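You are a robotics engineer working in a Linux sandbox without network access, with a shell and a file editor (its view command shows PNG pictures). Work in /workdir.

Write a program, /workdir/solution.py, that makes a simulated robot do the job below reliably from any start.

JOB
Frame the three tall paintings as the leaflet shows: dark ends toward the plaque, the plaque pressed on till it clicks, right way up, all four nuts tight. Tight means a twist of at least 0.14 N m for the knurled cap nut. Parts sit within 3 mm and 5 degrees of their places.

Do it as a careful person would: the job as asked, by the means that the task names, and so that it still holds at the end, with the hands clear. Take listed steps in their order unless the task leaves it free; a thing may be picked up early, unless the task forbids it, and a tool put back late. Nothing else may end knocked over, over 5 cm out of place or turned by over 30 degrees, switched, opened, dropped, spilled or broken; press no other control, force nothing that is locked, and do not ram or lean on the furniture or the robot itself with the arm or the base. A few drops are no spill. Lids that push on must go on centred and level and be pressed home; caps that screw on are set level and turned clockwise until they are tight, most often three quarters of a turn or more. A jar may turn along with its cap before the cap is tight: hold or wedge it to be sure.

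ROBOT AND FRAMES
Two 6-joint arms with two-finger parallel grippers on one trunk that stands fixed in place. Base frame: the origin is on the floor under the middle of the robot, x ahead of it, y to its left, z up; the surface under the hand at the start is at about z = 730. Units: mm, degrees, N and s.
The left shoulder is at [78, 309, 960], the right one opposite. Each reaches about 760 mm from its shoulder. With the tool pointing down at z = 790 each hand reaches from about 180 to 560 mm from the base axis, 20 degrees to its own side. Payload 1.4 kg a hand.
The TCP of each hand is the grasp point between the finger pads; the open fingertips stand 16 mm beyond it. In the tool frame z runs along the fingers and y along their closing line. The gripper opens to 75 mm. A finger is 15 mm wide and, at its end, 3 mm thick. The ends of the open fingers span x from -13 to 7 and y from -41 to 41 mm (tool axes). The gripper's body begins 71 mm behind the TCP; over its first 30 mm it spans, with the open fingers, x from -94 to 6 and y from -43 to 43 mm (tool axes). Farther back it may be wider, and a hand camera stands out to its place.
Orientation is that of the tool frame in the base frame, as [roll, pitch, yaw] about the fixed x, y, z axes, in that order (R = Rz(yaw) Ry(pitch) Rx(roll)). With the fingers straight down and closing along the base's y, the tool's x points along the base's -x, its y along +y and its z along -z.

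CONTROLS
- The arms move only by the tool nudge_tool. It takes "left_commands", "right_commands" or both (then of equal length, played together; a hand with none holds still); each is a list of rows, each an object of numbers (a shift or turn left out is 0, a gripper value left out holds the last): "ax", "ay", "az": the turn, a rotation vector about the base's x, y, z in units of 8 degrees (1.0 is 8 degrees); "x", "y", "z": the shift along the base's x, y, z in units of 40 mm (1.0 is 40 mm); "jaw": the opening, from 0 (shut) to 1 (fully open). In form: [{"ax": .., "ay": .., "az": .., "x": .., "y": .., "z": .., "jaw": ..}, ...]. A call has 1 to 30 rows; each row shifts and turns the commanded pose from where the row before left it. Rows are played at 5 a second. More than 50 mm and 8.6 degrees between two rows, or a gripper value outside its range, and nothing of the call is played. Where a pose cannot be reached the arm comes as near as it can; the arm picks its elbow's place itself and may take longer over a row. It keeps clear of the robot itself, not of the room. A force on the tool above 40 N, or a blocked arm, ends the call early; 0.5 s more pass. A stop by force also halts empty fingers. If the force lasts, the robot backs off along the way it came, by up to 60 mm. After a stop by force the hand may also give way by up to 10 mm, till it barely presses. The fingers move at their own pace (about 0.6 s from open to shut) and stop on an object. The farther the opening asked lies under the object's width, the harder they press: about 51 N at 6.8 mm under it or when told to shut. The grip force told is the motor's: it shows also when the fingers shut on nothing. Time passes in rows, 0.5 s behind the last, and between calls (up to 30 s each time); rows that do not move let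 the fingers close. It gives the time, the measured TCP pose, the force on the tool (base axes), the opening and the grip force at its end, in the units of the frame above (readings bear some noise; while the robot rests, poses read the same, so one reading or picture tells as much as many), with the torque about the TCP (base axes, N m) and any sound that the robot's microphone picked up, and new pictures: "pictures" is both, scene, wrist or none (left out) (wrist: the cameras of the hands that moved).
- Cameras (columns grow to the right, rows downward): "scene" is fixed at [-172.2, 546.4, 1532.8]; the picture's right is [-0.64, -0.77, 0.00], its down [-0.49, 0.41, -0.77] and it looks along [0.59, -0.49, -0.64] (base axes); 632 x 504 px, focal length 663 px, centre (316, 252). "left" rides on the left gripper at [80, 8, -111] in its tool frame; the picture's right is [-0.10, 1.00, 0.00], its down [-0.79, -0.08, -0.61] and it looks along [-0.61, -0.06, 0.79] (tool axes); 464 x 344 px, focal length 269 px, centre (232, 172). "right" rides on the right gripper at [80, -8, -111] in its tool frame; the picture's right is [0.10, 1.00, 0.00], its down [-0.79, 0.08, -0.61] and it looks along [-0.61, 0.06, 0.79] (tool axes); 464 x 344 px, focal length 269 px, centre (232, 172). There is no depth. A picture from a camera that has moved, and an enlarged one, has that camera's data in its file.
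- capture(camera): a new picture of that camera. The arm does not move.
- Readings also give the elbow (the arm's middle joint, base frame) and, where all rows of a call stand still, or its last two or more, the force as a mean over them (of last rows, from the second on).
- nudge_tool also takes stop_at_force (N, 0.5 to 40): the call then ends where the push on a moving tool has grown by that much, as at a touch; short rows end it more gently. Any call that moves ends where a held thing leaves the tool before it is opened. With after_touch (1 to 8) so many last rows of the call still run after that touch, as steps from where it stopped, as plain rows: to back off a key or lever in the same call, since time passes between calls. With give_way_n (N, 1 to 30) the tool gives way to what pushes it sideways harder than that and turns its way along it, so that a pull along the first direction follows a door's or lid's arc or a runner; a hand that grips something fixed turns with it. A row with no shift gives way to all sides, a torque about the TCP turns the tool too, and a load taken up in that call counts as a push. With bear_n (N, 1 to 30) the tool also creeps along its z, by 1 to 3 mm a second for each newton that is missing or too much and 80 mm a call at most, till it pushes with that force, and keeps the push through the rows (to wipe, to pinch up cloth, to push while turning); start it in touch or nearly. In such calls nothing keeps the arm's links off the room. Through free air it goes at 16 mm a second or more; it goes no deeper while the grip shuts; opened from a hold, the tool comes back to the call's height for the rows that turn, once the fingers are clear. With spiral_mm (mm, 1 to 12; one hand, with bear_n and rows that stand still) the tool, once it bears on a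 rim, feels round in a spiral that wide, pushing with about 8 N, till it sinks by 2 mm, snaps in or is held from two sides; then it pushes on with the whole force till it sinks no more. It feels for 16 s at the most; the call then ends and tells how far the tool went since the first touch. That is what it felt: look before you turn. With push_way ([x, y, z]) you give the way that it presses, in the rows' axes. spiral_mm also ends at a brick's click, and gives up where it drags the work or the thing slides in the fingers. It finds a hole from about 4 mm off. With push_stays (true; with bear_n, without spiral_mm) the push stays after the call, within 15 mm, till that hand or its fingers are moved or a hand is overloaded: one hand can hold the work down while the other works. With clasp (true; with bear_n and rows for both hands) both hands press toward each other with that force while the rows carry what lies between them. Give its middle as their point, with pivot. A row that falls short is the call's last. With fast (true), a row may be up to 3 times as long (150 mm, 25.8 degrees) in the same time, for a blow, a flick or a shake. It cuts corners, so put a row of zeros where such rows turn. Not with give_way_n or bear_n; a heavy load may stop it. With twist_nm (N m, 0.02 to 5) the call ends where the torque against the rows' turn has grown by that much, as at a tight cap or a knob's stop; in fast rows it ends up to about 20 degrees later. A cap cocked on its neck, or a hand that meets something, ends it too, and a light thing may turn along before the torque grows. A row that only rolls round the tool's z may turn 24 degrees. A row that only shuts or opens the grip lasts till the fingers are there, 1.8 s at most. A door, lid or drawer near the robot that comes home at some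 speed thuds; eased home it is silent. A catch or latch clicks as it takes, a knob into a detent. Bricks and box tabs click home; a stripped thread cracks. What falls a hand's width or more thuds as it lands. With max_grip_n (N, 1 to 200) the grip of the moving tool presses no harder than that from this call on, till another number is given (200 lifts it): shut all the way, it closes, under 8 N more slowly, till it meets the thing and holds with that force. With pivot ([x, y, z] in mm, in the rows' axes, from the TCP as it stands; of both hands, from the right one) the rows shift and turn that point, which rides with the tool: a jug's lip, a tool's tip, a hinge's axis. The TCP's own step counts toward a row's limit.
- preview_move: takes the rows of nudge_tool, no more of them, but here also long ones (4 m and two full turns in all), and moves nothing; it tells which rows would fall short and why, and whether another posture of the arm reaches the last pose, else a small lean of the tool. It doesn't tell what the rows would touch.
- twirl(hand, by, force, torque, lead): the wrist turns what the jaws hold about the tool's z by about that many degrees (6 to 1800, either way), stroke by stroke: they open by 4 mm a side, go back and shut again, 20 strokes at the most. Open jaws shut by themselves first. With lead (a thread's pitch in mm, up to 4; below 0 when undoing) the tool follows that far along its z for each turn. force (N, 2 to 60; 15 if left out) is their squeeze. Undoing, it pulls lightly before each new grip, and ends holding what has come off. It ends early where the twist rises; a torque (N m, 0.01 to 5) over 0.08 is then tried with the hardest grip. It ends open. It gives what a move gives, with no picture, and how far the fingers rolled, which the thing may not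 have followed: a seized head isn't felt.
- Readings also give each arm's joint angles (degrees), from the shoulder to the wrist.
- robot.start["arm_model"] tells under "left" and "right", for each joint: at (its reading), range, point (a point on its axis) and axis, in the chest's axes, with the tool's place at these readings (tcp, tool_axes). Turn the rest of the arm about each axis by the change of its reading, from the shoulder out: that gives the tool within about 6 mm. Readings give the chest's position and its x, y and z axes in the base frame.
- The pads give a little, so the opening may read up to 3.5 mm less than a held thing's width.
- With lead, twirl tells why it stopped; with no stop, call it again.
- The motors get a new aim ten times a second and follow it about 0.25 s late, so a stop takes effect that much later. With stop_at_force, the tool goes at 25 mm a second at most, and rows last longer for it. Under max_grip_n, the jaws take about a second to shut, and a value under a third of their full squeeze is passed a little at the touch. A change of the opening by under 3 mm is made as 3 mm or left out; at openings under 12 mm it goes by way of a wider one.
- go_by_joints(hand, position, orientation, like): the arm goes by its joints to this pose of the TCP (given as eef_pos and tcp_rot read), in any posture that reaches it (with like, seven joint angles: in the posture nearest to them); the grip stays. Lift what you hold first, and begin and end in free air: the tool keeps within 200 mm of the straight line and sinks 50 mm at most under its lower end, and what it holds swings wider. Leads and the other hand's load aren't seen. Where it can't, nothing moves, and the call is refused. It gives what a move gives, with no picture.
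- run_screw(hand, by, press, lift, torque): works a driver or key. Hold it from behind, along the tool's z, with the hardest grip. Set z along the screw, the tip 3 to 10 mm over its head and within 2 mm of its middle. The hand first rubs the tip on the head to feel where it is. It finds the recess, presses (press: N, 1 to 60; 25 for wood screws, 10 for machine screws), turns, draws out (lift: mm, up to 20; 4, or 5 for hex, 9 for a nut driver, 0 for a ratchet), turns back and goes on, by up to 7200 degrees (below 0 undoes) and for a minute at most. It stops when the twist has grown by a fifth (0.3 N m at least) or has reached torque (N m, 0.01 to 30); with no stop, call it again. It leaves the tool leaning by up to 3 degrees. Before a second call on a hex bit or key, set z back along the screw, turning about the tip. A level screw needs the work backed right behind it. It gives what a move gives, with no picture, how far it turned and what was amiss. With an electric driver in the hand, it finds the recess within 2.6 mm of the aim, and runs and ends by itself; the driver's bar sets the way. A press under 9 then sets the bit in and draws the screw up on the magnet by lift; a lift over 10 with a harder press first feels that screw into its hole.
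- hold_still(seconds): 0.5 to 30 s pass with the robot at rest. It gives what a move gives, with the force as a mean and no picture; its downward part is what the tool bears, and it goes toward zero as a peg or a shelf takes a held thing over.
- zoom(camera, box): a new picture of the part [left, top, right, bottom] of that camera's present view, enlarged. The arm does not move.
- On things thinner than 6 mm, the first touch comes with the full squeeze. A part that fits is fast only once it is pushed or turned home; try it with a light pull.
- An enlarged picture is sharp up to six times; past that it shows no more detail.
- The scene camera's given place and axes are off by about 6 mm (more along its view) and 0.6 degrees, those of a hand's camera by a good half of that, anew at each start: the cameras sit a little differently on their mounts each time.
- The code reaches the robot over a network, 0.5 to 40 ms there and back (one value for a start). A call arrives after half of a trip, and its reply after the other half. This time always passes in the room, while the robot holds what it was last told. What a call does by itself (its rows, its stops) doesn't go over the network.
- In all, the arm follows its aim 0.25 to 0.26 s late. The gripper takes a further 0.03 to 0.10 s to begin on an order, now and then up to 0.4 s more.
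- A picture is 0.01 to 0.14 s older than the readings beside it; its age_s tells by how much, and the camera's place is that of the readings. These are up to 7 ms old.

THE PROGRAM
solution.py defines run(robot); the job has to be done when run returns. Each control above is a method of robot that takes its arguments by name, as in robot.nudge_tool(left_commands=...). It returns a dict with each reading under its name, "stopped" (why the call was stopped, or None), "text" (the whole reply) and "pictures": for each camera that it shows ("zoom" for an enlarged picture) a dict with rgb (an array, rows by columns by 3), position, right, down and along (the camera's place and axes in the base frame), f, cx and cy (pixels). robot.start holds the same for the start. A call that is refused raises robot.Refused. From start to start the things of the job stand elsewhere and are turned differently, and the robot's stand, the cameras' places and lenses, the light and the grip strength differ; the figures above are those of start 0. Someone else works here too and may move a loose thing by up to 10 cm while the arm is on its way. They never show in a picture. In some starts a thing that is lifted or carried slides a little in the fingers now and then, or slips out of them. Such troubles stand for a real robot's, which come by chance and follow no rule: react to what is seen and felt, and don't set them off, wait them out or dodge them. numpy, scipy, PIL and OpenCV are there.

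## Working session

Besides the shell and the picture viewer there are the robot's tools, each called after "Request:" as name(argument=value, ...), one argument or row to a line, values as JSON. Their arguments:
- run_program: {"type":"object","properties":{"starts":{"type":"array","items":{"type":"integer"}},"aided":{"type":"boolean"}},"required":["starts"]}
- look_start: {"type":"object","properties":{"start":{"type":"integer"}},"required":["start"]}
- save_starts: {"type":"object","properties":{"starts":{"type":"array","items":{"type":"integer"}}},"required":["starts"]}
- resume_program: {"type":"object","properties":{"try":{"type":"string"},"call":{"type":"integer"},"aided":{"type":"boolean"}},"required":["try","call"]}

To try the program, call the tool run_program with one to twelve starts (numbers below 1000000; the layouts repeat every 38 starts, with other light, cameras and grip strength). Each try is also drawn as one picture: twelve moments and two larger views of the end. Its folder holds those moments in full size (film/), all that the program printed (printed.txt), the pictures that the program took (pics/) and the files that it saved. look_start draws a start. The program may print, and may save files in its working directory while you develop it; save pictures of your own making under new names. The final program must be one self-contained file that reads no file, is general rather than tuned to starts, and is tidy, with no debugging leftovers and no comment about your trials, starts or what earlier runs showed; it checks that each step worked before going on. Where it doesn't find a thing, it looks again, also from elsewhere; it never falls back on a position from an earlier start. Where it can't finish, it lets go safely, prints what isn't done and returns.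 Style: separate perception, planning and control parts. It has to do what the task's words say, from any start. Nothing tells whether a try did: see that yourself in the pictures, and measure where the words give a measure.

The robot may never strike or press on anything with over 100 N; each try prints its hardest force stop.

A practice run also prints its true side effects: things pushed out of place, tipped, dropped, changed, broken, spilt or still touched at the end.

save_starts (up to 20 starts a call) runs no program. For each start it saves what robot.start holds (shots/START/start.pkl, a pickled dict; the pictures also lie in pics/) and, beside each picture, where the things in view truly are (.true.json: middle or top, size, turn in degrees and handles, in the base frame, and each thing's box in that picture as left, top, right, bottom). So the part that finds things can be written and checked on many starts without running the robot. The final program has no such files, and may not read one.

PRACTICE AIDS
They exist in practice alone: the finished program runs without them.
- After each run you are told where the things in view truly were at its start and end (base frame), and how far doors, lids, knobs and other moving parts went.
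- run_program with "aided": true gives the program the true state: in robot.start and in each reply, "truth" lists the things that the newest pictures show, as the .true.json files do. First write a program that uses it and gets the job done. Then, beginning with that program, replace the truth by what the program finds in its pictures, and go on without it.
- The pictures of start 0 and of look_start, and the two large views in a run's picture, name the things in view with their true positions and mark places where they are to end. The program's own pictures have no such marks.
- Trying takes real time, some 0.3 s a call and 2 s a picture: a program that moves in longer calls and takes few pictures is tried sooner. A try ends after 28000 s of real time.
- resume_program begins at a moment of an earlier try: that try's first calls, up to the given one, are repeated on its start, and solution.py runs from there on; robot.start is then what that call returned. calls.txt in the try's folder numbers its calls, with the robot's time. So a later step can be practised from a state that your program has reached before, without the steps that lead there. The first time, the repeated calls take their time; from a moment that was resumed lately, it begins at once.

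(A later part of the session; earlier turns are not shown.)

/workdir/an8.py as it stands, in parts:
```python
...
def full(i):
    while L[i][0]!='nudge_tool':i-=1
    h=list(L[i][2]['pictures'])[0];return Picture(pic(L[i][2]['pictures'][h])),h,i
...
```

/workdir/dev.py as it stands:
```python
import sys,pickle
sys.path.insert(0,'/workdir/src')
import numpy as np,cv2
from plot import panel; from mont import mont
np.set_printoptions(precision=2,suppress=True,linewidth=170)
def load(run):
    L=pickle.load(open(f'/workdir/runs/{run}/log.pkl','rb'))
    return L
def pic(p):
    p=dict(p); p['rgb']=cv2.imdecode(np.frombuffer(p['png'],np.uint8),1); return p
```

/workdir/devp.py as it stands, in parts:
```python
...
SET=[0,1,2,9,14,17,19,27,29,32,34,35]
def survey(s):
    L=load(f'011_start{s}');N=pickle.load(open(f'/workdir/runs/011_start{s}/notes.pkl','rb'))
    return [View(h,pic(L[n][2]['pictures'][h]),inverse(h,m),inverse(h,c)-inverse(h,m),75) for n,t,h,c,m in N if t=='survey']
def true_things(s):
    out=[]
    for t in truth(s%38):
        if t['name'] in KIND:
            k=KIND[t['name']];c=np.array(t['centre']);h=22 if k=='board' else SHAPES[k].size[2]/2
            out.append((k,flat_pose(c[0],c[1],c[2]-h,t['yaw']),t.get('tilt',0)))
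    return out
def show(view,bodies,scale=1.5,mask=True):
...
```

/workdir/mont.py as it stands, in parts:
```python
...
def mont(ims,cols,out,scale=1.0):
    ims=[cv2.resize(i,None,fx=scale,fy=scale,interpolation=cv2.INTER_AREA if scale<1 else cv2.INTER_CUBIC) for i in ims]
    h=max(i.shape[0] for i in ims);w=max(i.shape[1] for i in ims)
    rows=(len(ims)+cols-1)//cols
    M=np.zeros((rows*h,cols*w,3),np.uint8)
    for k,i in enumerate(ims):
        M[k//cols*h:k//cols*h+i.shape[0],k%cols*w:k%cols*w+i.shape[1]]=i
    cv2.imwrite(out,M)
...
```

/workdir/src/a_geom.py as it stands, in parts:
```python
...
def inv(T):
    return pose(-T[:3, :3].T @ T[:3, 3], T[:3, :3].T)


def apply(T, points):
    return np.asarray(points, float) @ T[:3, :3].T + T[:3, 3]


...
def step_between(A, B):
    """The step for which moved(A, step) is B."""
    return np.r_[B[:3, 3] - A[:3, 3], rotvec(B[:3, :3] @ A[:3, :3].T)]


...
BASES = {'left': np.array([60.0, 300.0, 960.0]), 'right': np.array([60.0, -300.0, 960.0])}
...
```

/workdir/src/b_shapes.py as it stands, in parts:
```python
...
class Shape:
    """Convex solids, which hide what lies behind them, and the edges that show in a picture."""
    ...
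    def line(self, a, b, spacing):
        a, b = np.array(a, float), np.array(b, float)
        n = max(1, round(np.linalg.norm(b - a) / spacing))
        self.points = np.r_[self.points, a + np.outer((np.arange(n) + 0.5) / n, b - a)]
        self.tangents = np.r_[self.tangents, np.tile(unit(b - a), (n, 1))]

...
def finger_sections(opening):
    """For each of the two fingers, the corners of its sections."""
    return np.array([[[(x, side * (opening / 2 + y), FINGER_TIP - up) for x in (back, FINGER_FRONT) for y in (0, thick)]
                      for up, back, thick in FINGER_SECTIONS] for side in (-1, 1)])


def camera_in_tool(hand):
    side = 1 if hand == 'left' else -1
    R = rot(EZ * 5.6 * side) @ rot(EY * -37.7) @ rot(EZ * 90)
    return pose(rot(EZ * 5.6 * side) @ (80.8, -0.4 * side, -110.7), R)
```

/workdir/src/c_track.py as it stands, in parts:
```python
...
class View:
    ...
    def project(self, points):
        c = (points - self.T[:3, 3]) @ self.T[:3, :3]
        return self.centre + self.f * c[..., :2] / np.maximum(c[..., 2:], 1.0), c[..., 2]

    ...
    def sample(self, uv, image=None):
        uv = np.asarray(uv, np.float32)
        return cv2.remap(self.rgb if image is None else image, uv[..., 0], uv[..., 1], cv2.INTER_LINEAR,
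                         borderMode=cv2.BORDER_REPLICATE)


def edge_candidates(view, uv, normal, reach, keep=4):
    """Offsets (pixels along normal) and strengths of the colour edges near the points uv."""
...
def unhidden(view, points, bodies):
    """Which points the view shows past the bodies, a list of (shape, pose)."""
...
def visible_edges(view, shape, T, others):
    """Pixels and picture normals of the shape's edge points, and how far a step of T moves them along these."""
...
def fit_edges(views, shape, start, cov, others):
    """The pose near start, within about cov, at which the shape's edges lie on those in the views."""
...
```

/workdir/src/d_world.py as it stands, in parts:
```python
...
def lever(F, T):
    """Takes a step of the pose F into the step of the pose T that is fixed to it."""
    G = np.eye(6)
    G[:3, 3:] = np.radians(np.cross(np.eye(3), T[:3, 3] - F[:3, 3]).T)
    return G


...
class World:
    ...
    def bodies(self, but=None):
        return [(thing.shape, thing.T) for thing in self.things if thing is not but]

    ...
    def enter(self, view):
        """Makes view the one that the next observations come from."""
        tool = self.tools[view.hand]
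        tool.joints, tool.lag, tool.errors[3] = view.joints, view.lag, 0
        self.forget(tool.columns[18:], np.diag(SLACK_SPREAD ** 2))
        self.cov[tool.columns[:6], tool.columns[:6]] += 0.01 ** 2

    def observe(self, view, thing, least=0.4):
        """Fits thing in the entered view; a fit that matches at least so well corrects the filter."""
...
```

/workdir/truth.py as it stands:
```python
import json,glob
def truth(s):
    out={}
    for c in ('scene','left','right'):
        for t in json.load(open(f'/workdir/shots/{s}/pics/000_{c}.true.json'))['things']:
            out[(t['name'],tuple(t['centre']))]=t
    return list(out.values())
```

View /workdir/v/a.png

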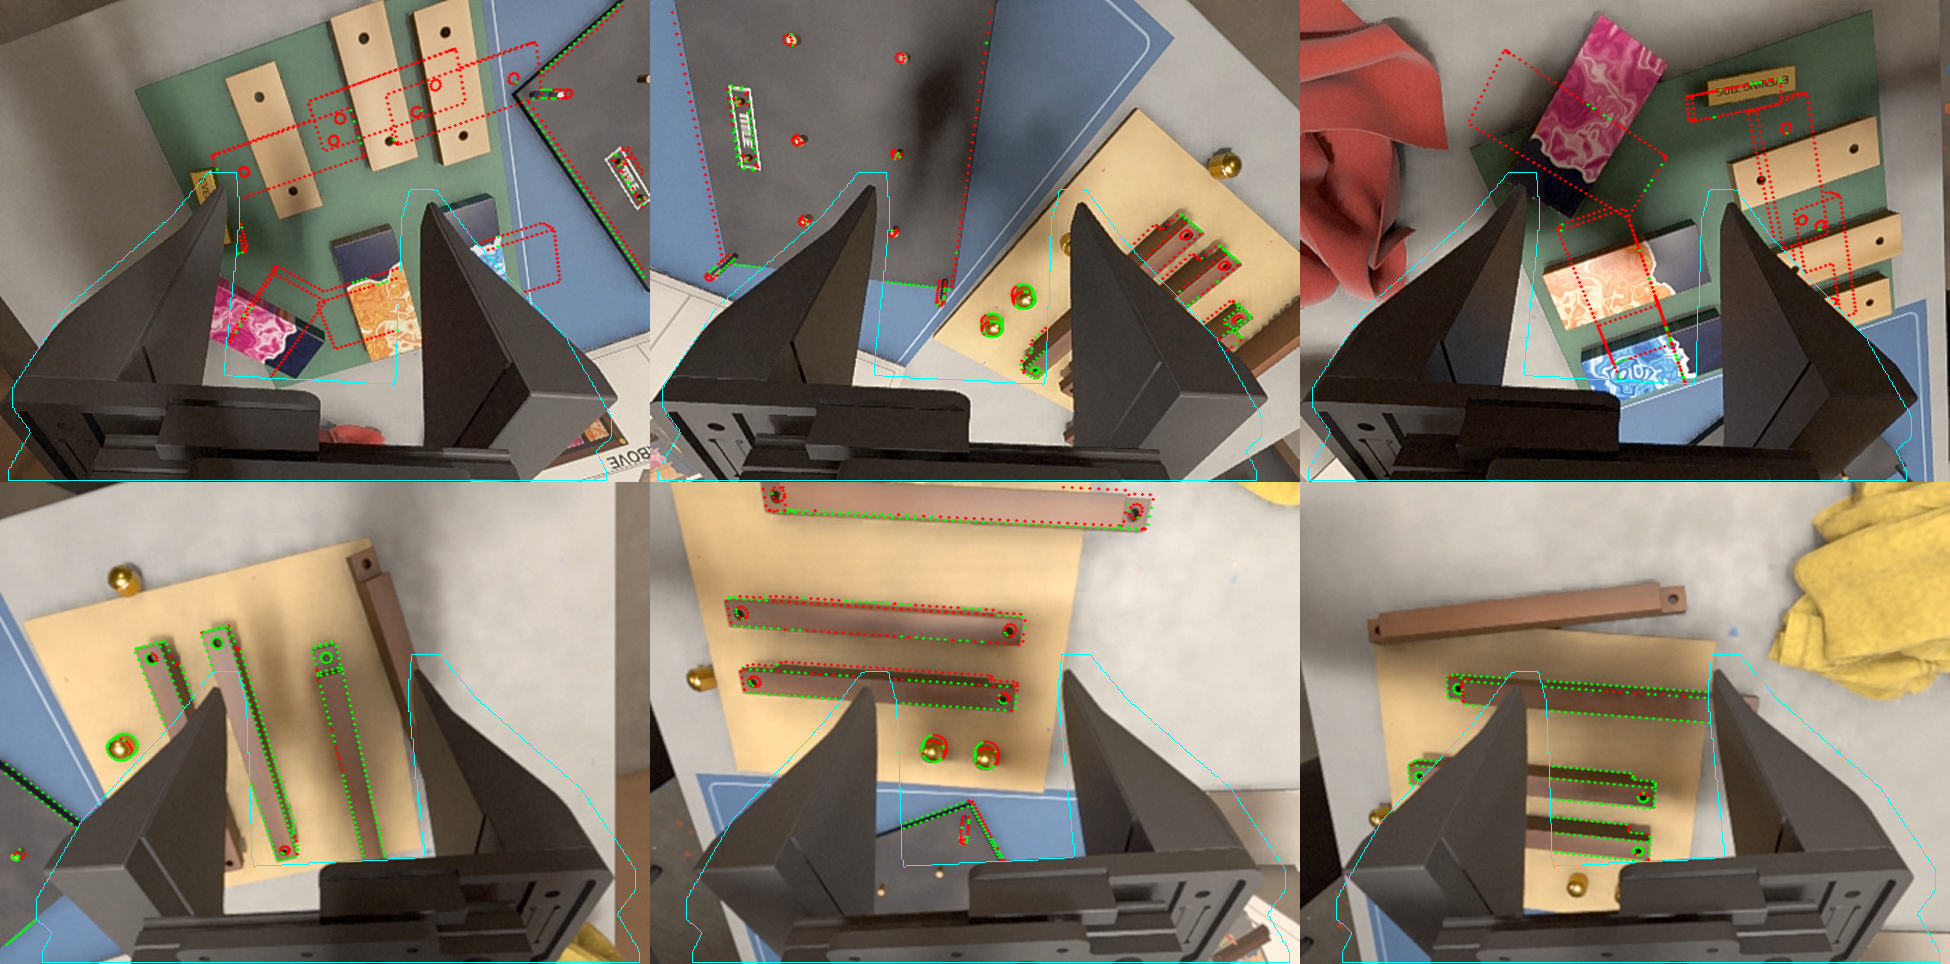

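```bash
cd /workdir; sed -i "s/c\[2\]-h,t\['yaw'\])/c[2]-h,t['yaw']+(90 if k=='cleat' or 'painting' in k else 0))/" devp.py
cat > an13.py <<'EOF'
from devp import *
SL=[];C={}
rng=np.random.default_rng(0)
for s in SET:
    V=survey(s);W=World();TT=true_things(s);t0=time.time()
    B=W.add('board',[T for k,T,t in TT if k=='board'][0],[1,1,.1,.05,.05,.5])
    order=sorted(V,key=lambda v:-len(visible_edges(W.aim(v),B.shape,B.T,[])[0]))
    for v in order:
        W.enter(v);f=W.observe(v,B)
    for k,T,tilt in TT:
        if k!='board' and tilt<3: W.add(k,T,[.5,.5,.2,.1,.1,.5])
    M={}
    for rep in range(2):
      for v in order:
        W.enter(v)
        for t in W.things:
            f=W.observe(v,t)
            if f.count>=12 and rep:M.setdefault(t.kind,[]).append(f.match)
        if rep:
            SL.append(W.tools[v.hand].errors[3].copy());W.aim(v)
            for t in W.things:
                S=t.shape.size;P=np.c_[rng.uniform(-.5,.5,(150,2))*(S[:2]-4),np.full(150,S[2])]
                if t.kind=='nut':P[:,:2]*=.8;P[:,2]=10
                if 'rail' in t.kind:P[:,0]*=.8
                ok=unhidden(v,apply(t.T,P),W.bodies(t));uv=v.project(apply(t.T,P))[0];c=v.sample(uv[None])[0]
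                k=t.kind.replace('long ','').replace('short ','')
                if 'paint' in k:
                    C.setdefault(('navy',s,v.hand),[]).append(c[ok&(P[:,0]<-32)]);ok&=P[:,0]>-8
                C.setdefault((k,s,v.hand),[]).append(c[ok])
    print(s,' '.join(f'{k[:6]} {np.min(m):.2f}/{np.median(m):.2f}' for k,m in sorted(M.items())),round(time.time()-t0,1))
    pickle.dump(W,open(f'/tmp/W{s}.pkl','wb'))
    print('    mount',*[step_between(camera_in_tool(h),W.cameras[h].local) for h in BASES])
print('slack',np.std(SL,0))
pickle.dump(C,open('/tmp/C.pkl','wb'))
EOF
python3 an13.py; cat > an14.py <<'EOF'
from devp import *
C=pickle.load(open('/tmp/C.pkl','rb'))
def feat(c): l=np.log(c+8);return np.stack([l[...,0]-l[...,1],l[...,1]-l[...,2],l.mean(-1)],-1)
for k in sorted({k[0] for k in C}):
    F=[feat(np.vstack(v)) for kk,v in C.items() if kk[0]==k and len(np.vstack(v))>50]
    A=np.vstack(F)
    print(k.ljust(16),'mean',A.mean(0),'std',A.std(0),'between',np.std([f.mean(0) for f in F],0),'p5',np.percentile(A,5,0),'p95',np.percentile(A,95,0))
ims=[]
for a,b in ((0,1),(1,2)):
    im=np.full((700,800,3),255,np.uint8)
    for k in C:
        c=np.vstack(C[k])[::6];f=feat(c)
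        col={'board':(0,0,0),'cleat':(0,200,255),'rail':(0,0,160),'nut':(0,180,0),'plaque':(200,200,0),'navy':(128,0,0),'orange painting':(0,110,255),'pink painting':(255,0,255),'blue painting':(255,100,0)}[k[0]]
        for p in f:
            u=(int(250+p[0]*350),int(480-p[1]*300)) if a==0 else (int(300+p[1]*300),int(690-(p[2]-2.5)*220))
            cv2.circle(im,u,1,col,-1)
    ims.append(im)
mont(ims,2,'v/a.png')
EOF
python3 an14.py
```

```text
0 blue p 0.45/0.63 board 0.55/0.67 cleat 0.56/0.71 long r 0.49/0.64 nut 0.40/0.60 orange 0.55/0.63 pink p 0.46/0.57 plaque 0.40/0.55 short  0.56/0.74 2.5
    mount [ 2.52  1.97 -3.29  0.14 -0.48 -0.15] [ 2.16  1.16 -5.06  0.08  0.17 -0.07]
1 blue p 0.49/0.63 board 0.59/0.69 cleat 0.32/0.73 long r 0.43/0.70 nut 0.12/0.58 orange 0.55/0.69 pink p 0.52/0.68 plaque 0.49/0.62 short  0.46/0.71 2.6
    mount [ 1.1   0.75  0.56 -0.08 -0.06 -0.  ] [-0.59  1.05 -1.2  -0.15 -0.23  0.01]
2 blue p 0.53/0.63 board 0.56/0.74 cleat 0.29/0.79 long r 0.59/0.79 nut 0.04/0.66 orange 0.45/0.68 pink p 0.50/0.56 plaque 0.41/0.60 short  0.60/0.77 2.4
    mount [-3.35 -0.4  -3.19  0.2   0.08  0.15] [ 3.26 -1.77 -1.72  0.09 -0.27  0.19]
9 blue p 0.33/0.64 board 0.38/0.73 cleat 0.18/0.77 long r 0.64/0.80 nut 0.47/0.72 orange 0.42/0.67 pink p 0.34/0.58 plaque 0.30/0.63 short  0.68/0.80 2.5
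    mount [ 0.81 -0.02 -0.59  0.04  0.03 -0.07] [-1.62  1.21 -5.52  0.23 -0.35 -0.2 ]
14 blue p 0.24/0.70 board 0.61/0.73 cleat 0.15/0.82 long r 0.13/0.47 nut 0.11/0.62 orange 0.37/0.71 pink p 0.08/0.73 plaque 0.58/0.73 short  0.17/0.68 2.5
    mount [-1.53  3.94  0.31  0.65  1.07 -0.37] [-0.08  4.05 -1.48 -0.21 -0.24 -0.1 ]
17 blue p 0.36/0.57 board 0.49/0.71 cleat 0.23/0.77 long r 0.12/0.78 nut 0.11/0.55 orange 0.55/0.70 pink p 0.51/0.60 plaque 0.57/0.66 short  0.10/0.68 2.5
    mount [-1.67 -0.72 -8.14 -0.29  0.22  0.22] [-0.59  1.68 -4.34 -0.   -0.41 -0.15]
19 blue p 0.51/0.61 board 0.64/0.71 cleat 0.31/0.53 long r 0.05/0.66 nut 0.29/0.63 orange 0.42/0.65 pink p 0.20/0.45 plaque 0.54/0.54 short  0.39/0.64 2.1
    mount [ 0.94  4.46 -0.98 -0.04  0.02 -0.19] [-2.31  0.57 -2.69  0.    0.22  0.11]
27 blue p 0.11/0.72 board 0.61/0.73 cleat 0.59/0.77 nut 0.37/0.70 orange 0.52/0.68 pink p 0.54/0.66 plaque 0.54/0.58 short  0.13/0.75 2.3
    mount [-0.18 -0.65 -0.11  0.08 -0.03 -0.03] [ 2.67 -0.82  1.64  0.21  0.12  0.08]
29 blue p 0.62/0.70 board 0.66/0.75 cleat 0.28/0.77 long r 0.70/0.81 nut 0.31/0.69 orange 0.45/0.74 pink p 0.56/0.70 plaque 0.57/0.69 short  0.66/0.79 2.5
    mount [ 0.44  0.73 -1.63 -0.47 -0.31 -0.06] [-0.41  3.71  4.77 -0.21 -0.07 -0.1 ]
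32 blue p 0.50/0.71 board 0.67/0.73 cleat 0.19/0.82 long r 0.70/0.81 nut 0.48/0.69 orange 0.40/0.71 pink p 0.21/0.64 plaque 0.30/0.65 short  0.63/0.81 2.3
    mount [-0.75 -1.78 -2.12  0.29  0.28 -0.03] [ 2.93 -2.25 -0.52 -0.01 -0.03  0.17]
34 blue p 0.63/0.73 board 0.03/0.74 cleat 0.31/0.81 long r 0.24/0.76 nut 0.35/0.68 orange 0.56/0.65 pink p 0.69/0.70 plaque 0.16/0.65 short  0.04/0.80 2.4
    mount [-7.25  4.16 -1.55 -0.43  0.33 -0.11] [ 8.67 -3.29 -0.04  0.22 -0.51  0.2 ]
35 blue p 0.41/0.70 board 0.69/0.75 cleat 0.65/0.78 long r 0.36/0.75 nut 0.47/0.70 orange 0.58/0.66 pink p 0.67/0.70 plaque 0.62/0.76 short  0.66/0.72 2.3
    mount [ 0.22 -0.35  0.25 -0.17 -0.41 -0.08] [-1.86  0.41  0.28 -0.2  -0.21  0.06]
slack [0.09 0.06 0.04 0.06 0.11 0.06]
blue painting    mean [-0.4  -0.29  5.04] std [0.19 0.15 0.32] between [0.06 0.04 0.13] p5 [-0.72 -0.55  4.48] p95 [-0.11 -0.04  5.47]
board            mean [0.05 0.03 4.34] std [0.05 0.06 0.34] between [0.02 0.04 0.16] p5 [ 0.   -0.03  3.59] p95 [0.13 0.14 4.72]
cleat            mean [0.25 0.38 4.92] std [0.08 0.11 0.42] between [0.02 0.06 0.15] p5 [0.15 0.24 4.16] p95 [0.39 0.56 5.34]
navy             mean [ 0.   -0.34  4.03] std [0.09 0.24 0.63] between [0.06 0.16 0.29] p5 [-0.15 -0.74  3.  ] p95 [ 0.14 -0.    5.22]
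nut              mean [0.28 0.97 4.51] std [0.13 0.51 0.59] between [0.03 0.16 0.17] p5 [0.05 0.25 3.58] p95 [0.48 1.82 5.42]
orange painting  mean [0.32 0.54 5.06] std [0.19 0.31 0.37] between [0.04 0.07 0.21] p5 [0.02 0.17 4.3 ] p95 [0.66 1.14 5.47]
pink painting    mean [ 0.87 -0.44  4.93] std [0.42 0.26 0.41] between [0.08 0.05 0.21] p5 [ 0.19 -0.89  4.13] p95 [ 1.55 -0.05  5.44]
plaque           mean [0.23 0.74 4.78] std [0.09 0.19 0.41] between [0.04 0.05 0.22] p5 [0.13 0.49 4.05] p95 [0.37 1.06 5.26]
rail             mean [0.32 0.24 4.54] std [0.08 0.09 0.33] between [0.05 0.05 0.1 ] p5 [0.19 0.11 3.85] p95 [0.43 0.4  4.92]
```

View /workdir/v/a.png

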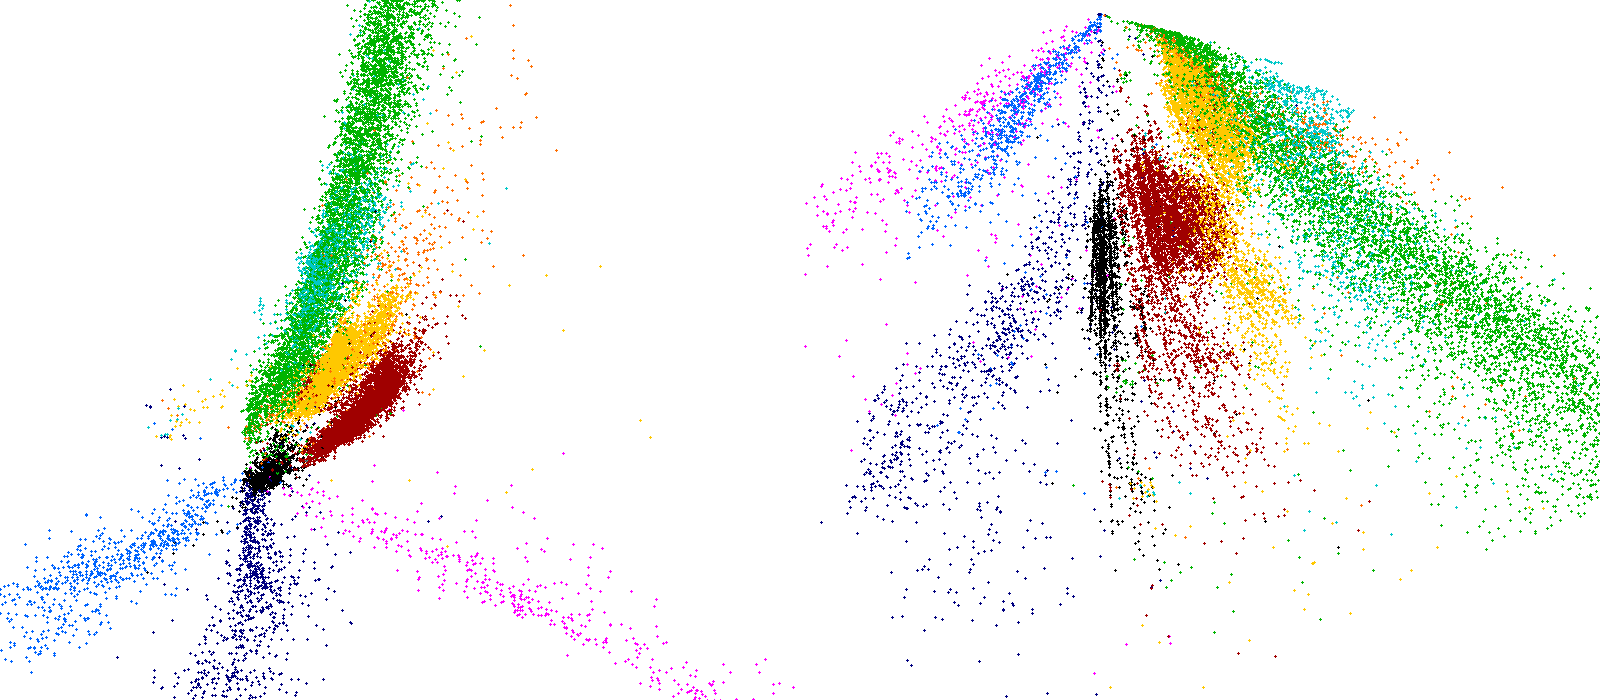

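```bash
cd /workdir; cat > an15.py <<'EOF'
from devp import *
ims=[]
for s,h in ((35,'right'),(27,'left')):
    V=[v for v in survey(s) if v.hand==h]
    med=np.mean([v.rgb for v in V],0);v=V[0]
    im=cv2.resize((255*(med[90:344,:,::-1]/255)**.5).astype(np.uint8),None,fx=3.4,fy=3.4,interpolation=cv2.INTER_CUBIC)
    F=finger_sections(75)
    for f in F:
        for c in range(4):
            uv=((v.project(f[:,c])[0]+.5-[0,90])*3.4).astype(int)
            cv2.polylines(im,[uv],False,(0,255,255),1)
    ims.append(im)
mont(ims,1,'v/a.png')
EOF
python3 an15.py
```

```text
(no output)
```

View /workdir/v/a.png

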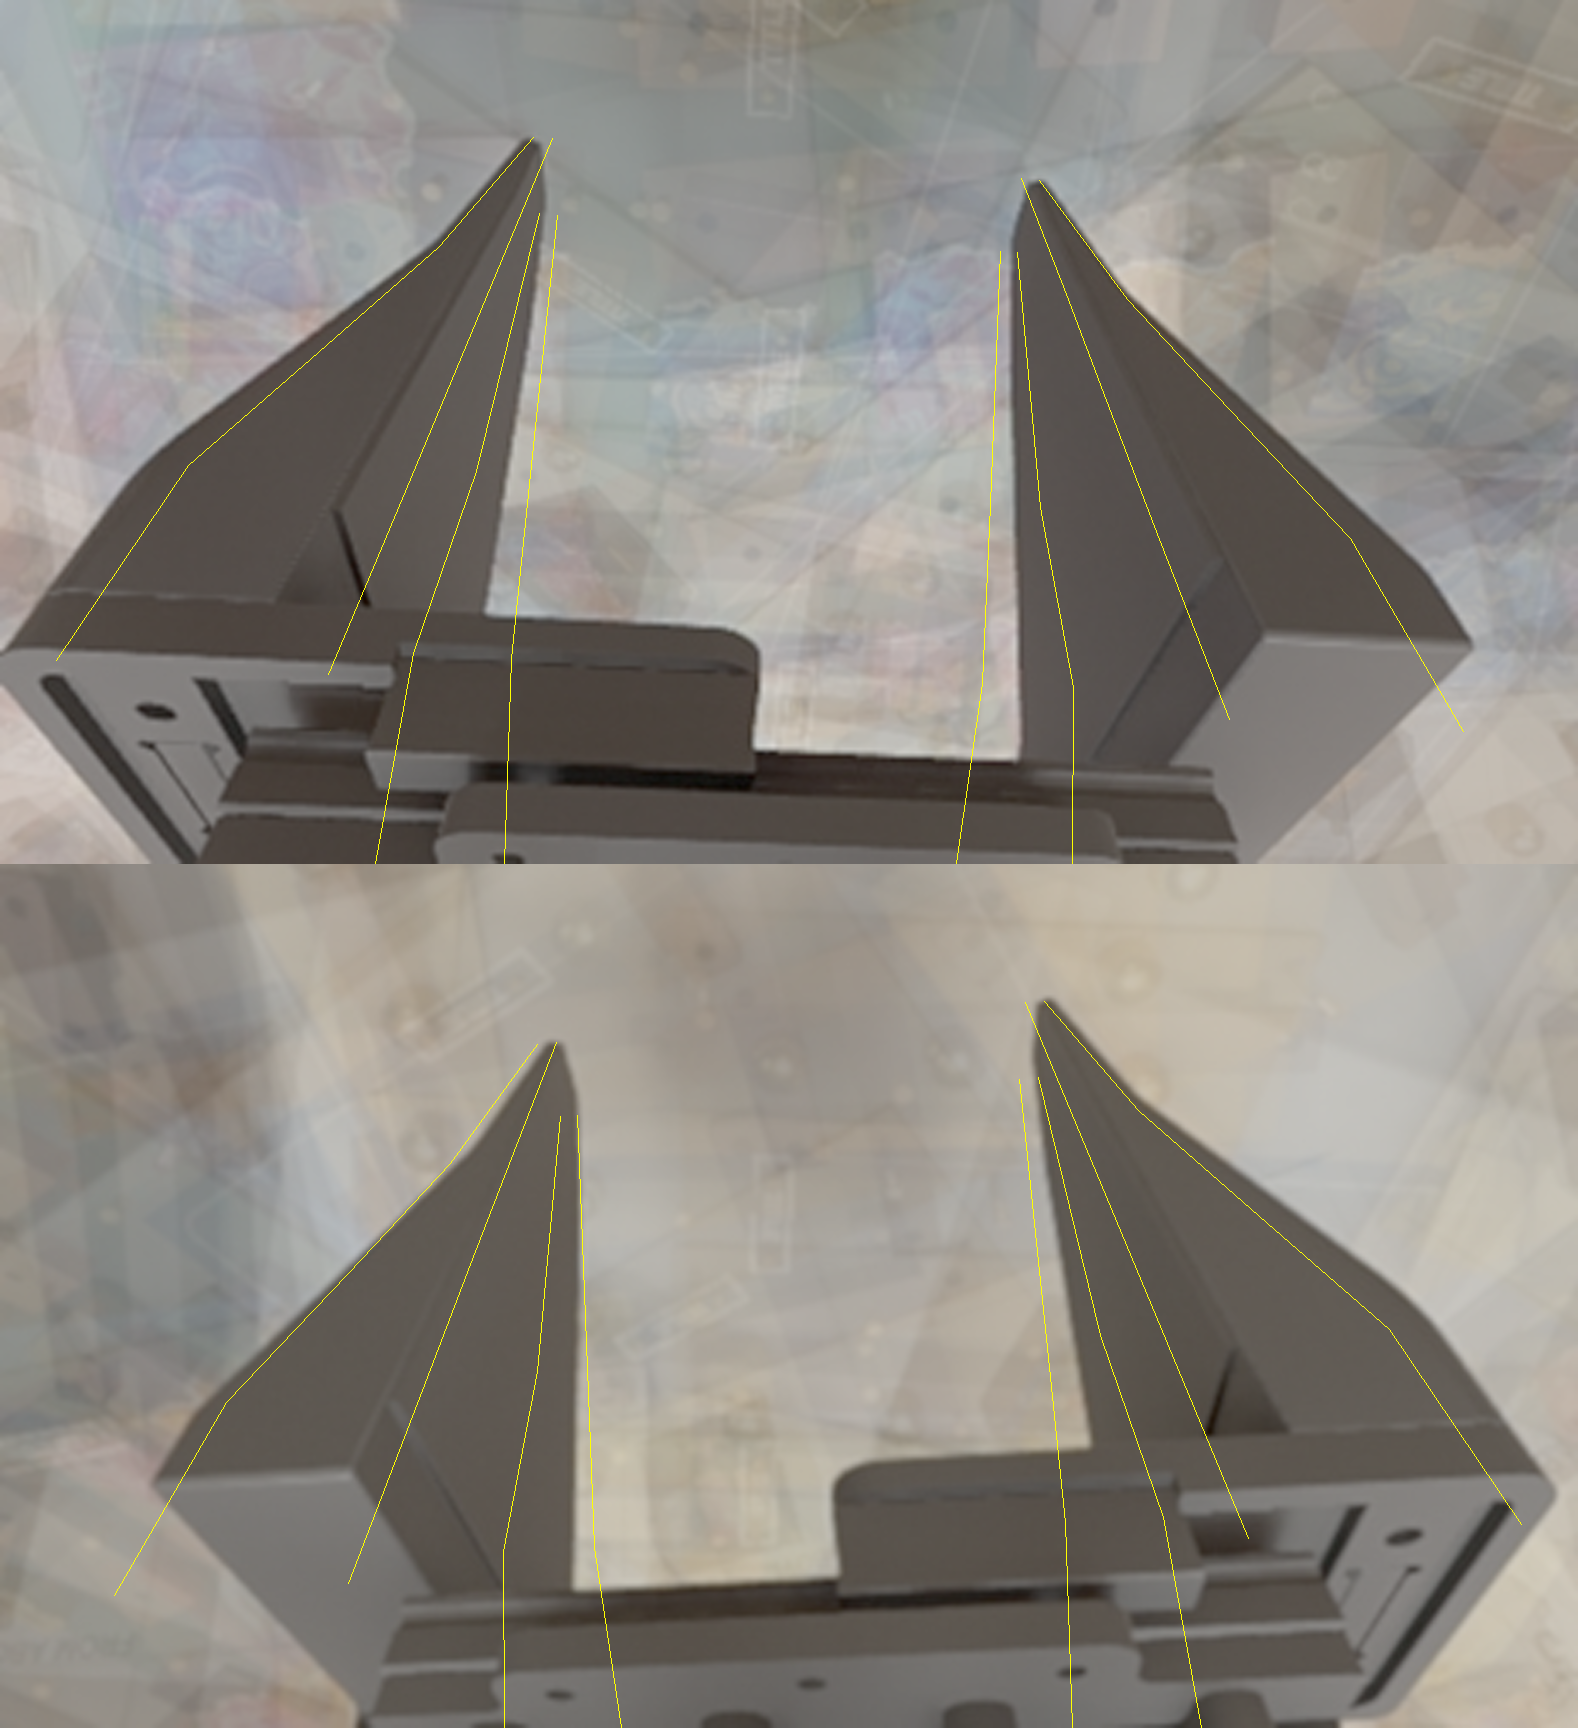

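```bash
cd /workdir; cat > an16.py <<'EOF'
from devp import *
D=[]
for s in SET:
    W=pickle.load(open(f'/tmp/W{s}.pkl','rb'));V=survey(s)
    for h in BASES:
        vs=[v for v in V if v.hand==h];v=copy.copy(vs[0]);v.rgb=np.mean([x.rgb for x in vs],0);v.clear=v.clear*0+1
        c=W.cameras[h];D.append((s,h,v,step_between(camera_in_tool(h),c.local),np.sqrt(np.diag(W.cov)[c.columns])))
def shape(g,h):
    S=Shape((80,80,80));S.box((500,500,500),(501,501,501))
    for side in (-1,1):
        P=[(7,g['o3'],-46),(7,g['o1'],-12),(7,g['o0'],g['tip'])],[(7,g['i0'],g['tip']),(-7.5,g['i1'],g['tip']),(-47.5,g['i2'],-24)]
        for k,pl in enumerate(P):
            for m,(a,b) in enumerate(zip(pl,pl[1:])):
                a,b=np.array(a)*[1,side,1],np.array(b)*[1,side,1];S.line(a,b,np.linalg.norm(a-b)/[[14,14],[8,16]][k][m])
        a,b=np.array([7,side*g['i0'],g['tip']]),np.array([7,side*g['o0'],g['tip']]);S.line(a,b,np.linalg.norm(a-b)/2)
    side=1 if h=='left' else -1
    S.line((g['px'],side*5,g['pz']),(g['px'],side*22,g['pz']),17/8)
    S.line((g['qx'],-side*22,g['qz']),(g['qx'],-side*2,g['qz']),20/8)
    return S
g=dict(o3=58,o1=46.5,o0=40.8,tip=16,i0=38.5,i1=39,i2=42,px=7,pz=-66,qx=6,qz=-76.5)
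free=['o3','o1','o0','tip','i0','i1','i2','pz','qz']
cov=np.diag([3,3,3,.3,.3,.3])**2
for it in range(6):
    H=np.eye(len(free))*.05;b=np.zeros(len(free));E=[];M=[]
    for s,h,v,e,sd in D:
        S=shape(g,h);v.T=camera_in_tool(h)
        G=lever(v.T,np.eye(4))
        f=fit_edges([v],S,np.eye(4),G@cov@G.T,[]);m=step_between(v.T,inv(f.T)@v.T);E.append(np.r_[m,e]);M.append(f.match)
        uv,n,J=visible_edges(v,S,f.T,[]);o,st=edge_candidates(v,uv,n,6);w=st*np.exp(-.5*(o/2.5)**2);r=(w*o).sum(1)/(w.sum(1)+1e-9);w=w.sum(1)
        if len(uv)!=len(S.points):print('skip',s,h);continue
        A=np.array([((visible_edges(v,shape({**g,k:g[k]+.01},h),f.T,[])[0]-uv)*n).sum(1)*100 for k in free]).T
        # per camera step x: prior that the mount equals the filter's estimate
        Gi=-np.linalg.inv(G);P=np.diag(1/np.array([1.5,1.5,1.5,.3,.3,.3])**2)
        Hxx=J.T@(J*w[:,None])+Gi.T@P@Gi;Hxg=J.T@(A*w[:,None]);bx=J.T@(w*r)+Gi.T@P@(e-m)
        H+=A.T@(A*w[:,None])-Hxg.T@np.linalg.solve(Hxx,Hxg);b+=A.T@(w*r)-Hxg.T@np.linalg.solve(Hxx,bx)
    for k,d in zip(free,np.linalg.solve(H,b)):g[k]+=d
    E=np.array(E);print({k:round(float(x),2) for k,x in g.items()},np.mean(M).round(2),np.min(M).round(2),'mean',E.mean(0)[:3],'diff',(E[:,:6]-E[:,6:]).mean(0),(E[:,:6]-E[:,6:]).std(0))
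for d,e,m in zip(D,E,M):print(d[0],d[1][0],e[:6],e[6:],d[4][:3],round(m,2))
ims=[]
for s,h,v,e,sd in D[20:22]:
    S=shape(g,h);G=lever(v.T,np.eye(4));f=fit_edges([v],S,np.eye(4),G@cov@G.T,[]);ims.append(show(v,[(S,f.T)],2.4,False)[200:])
mont(ims,1,'v/a.png')
EOF
python3 an16.py
```

```text
skip 34 left
{'o3': 59.43, 'o1': 45.69, 'o0': 40.55, 'tip': 15.68, 'i0': 38.02, 'i1': 38.37, 'i2': 41.19, 'px': 7.0, 'pz': -64.3, 'qx': 6.0, 'qz': -74.52} 0.73 0.69 mean [ 1.46  0.62 -3.2 ] diff [ 1.31 -0.12 -1.69 -0.03  0.4   0.03] [1.15 1.1  4.2  0.2  0.31 0.15]
skip 34 left
{'o3': 59.77, 'o1': 45.64, 'o0': 40.61, 'tip': 15.43, 'i0': 37.95, 'i1': 38.31, 'i2': 41.15, 'px': 7.0, 'pz': -64.31, 'qx': 6.0, 'qz': -74.47} 0.88 0.83 mean [ 0.84  0.57 -0.7 ] diff [ 0.7  -0.17  0.81 -0.05  0.2   0.03] [1.14 1.05 4.15 0.17 0.28 0.14]
skip 34 left
{'o3': 59.78, 'o1': 45.64, 'o0': 40.62, 'tip': 15.39, 'i0': 37.94, 'i1': 38.3, 'i2': 41.15, 'px': 7.0, 'pz': -64.33, 'qx': 6.0, 'qz': -74.45} 0.89 0.83 mean [ 1.06  0.57 -0.65] diff [ 0.92 -0.17  0.87 -0.05  0.12  0.03] [1.13 1.05 4.12 0.17 0.28 0.14]
{'o3': 59.8, 'o1': 45.7, 'o0': 40.71, 'tip': 15.35, 'i0': 38.0, 'i1': 38.37, 'i2': 41.21, 'px': 7.0, 'pz': -64.53, 'qx': 6.0, 'qz': -74.67} 0.9 0.84 mean [ 1.07  0.57 -0.64] diff [ 0.92 -0.17  0.87 -0.05  0.11  0.03] [1.13 1.05 4.11 0.17 0.28 0.14]
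{'o3': 59.8, 'o1': 45.7, 'o0': 40.7, 'tip': 15.35, 'i0': 38.0, 'i1': 38.37, 'i2': 41.21, 'px': 7.0, 'pz': -64.54, 'qx': 6.0, 'qz': -74.66} 0.9 0.84 mean [ 1.18  0.57 -0.96] diff [ 1.04 -0.18  0.56 -0.05  0.13  0.03] [1.13 1.05 4.12 0.17 0.28 0.14]
{'o3': 59.79, 'o1': 45.69, 'o0': 40.7, 'tip': 15.34, 'i0': 38.0, 'i1': 38.36, 'i2': 41.21, 'px': 7.0, 'pz': -64.55, 'qx': 6.0, 'qz': -74.66} 0.9 0.84 mean [ 1.18  0.56 -0.96] diff [ 1.03 -0.18  0.56 -0.06  0.12  0.03] [1.13 1.05 4.12 0.17 0.28 0.14]
0 l [ 2.74  1.36 -6.35 -0.12 -0.01 -0.02] [ 2.52  1.97 -3.29  0.14 -0.48 -0.15] [0.47 0.71 1.47] 0.91
0 r [ 3.59  0.05 -1.84  0.03  0.23  0.03] [ 2.16  1.16 -5.06  0.08  0.17 -0.07] [0.41 0.68 1.3 ] 0.89
1 l [ 1.53  0.34  1.51  0.11  0.19 -0.23] [ 1.1   0.75  0.56 -0.08 -0.06 -0.  ] [0.43 0.68 1.38] 0.84
1 r [ 0.43  1.32 -3.04 -0.04  0.08  0.02] [-0.59  1.05 -1.2  -0.15 -0.23  0.01] [0.41 0.66 1.35] 0.94
2 l [-2.24 -0.33  0.61  0.05  0.04 -0.08] [-3.35 -0.4  -3.19  0.2   0.08  0.15] [0.4  0.67 1.33] 0.91
2 r [ 3.64 -1.16 -5.85 -0.13 -0.02  0.31] [ 3.26 -1.77 -1.72  0.09 -0.27  0.19] [0.45 0.69 1.46] 0.9
9 l [ 1.89 -0.32 -2.19  0.07  0.05 -0.14] [ 0.81 -0.02 -0.59  0.04  0.03 -0.07] [0.49 0.7  1.5 ] 0.92
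9 r [-1.61  0.49  0.16  0.21 -0.1  -0.11] [-1.62  1.21 -5.52  0.23 -0.35 -0.2 ] [0.4  0.67 1.32] 0.9
14 l [ 4.37  0.14 -8.55 -0.04  0.15 -0.04] [-1.53  3.94  0.31  0.65  1.07 -0.37] [0.51 0.73 1.62] 0.93
14 r [ 0.98  4.2  -1.31 -0.15 -0.06  0.02] [-0.08  4.05 -1.48 -0.21 -0.24 -0.1 ] [0.4  0.68 1.39] 0.92
17 l [-0.3   0.16 -1.6  -0.19  0.11  0.01] [-1.67 -0.72 -8.14 -0.29  0.22  0.22] [0.41 0.68 1.4 ] 0.91
17 r [ 1.    1.68 -0.89 -0.02  0.01  0.03] [-0.59  1.68 -4.34 -0.   -0.41 -0.15] [0.42 0.68 1.45] 0.91
19 l [ 1.91  3.38 -1.27 -0.09  0.13 -0.17] [ 0.94  4.46 -0.98 -0.04  0.02 -0.19] [0.52 0.7  1.47] 0.91
19 r [-1.77 -0.89  3.49 -0.13  0.09  0.25] [-2.31  0.57 -2.69  0.    0.22  0.11] [0.43 0.66 1.34] 0.86
27 l [ 0.19 -1.52 -1.9  -0.08  0.12 -0.01] [-0.18 -0.65 -0.11  0.08 -0.03 -0.03] [0.5  0.71 1.55] 0.92
27 r [ 2.94 -0.88  0.66  0.2   0.19  0.03] [ 2.67 -0.82  1.64  0.21  0.12  0.08] [0.4  0.69 1.35] 0.88
29 l [ 1.37  1.48 -1.88 -0.32 -0.06  0.02] [ 0.44  0.73 -1.63 -0.47 -0.31 -0.06] [0.43 0.68 1.36] 0.9
29 r [-0.01  4.12  4.22 -0.34  0.13  0.15] [-0.41  3.71  4.77 -0.21 -0.07 -0.1 ] [0.41 0.67 1.37] 0.85
32 l [-0.03 -2.3   0.75  0.2   0.27 -0.17] [-0.75 -1.78 -2.12  0.29  0.28 -0.03] [0.43 0.69 1.38] 0.89
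32 r [ 4.53 -1.38 -3.47  0.06  0.08  0.11] [ 2.93 -2.25 -0.52 -0.01 -0.03  0.17] [0.42 0.69 1.46] 0.91
34 l [-5.46  4.89  9.04 -0.4   0.19 -0.14] [-7.25  4.16 -1.55 -0.43  0.33 -0.11] [0.5  0.7  1.53] 0.85
34 r [ 9.77 -2.84 -3.61  0.16  0.01  0.18] [ 8.67 -3.29 -0.04  0.22 -0.51  0.2 ] [0.38 0.71 1.38] 0.87
35 l [ 0.41  1.2  -1.65 -0.28  0.02 -0.03] [ 0.22 -0.35  0.25 -0.17 -0.41 -0.08] [0.41 0.69 1.44] 0.91
35 r [-1.51  0.32  1.94 -0.13  0.1   0.21] [-1.86  0.41  0.28 -0.2  -0.21  0.06] [0.4  0.67 1.39] 0.89
```

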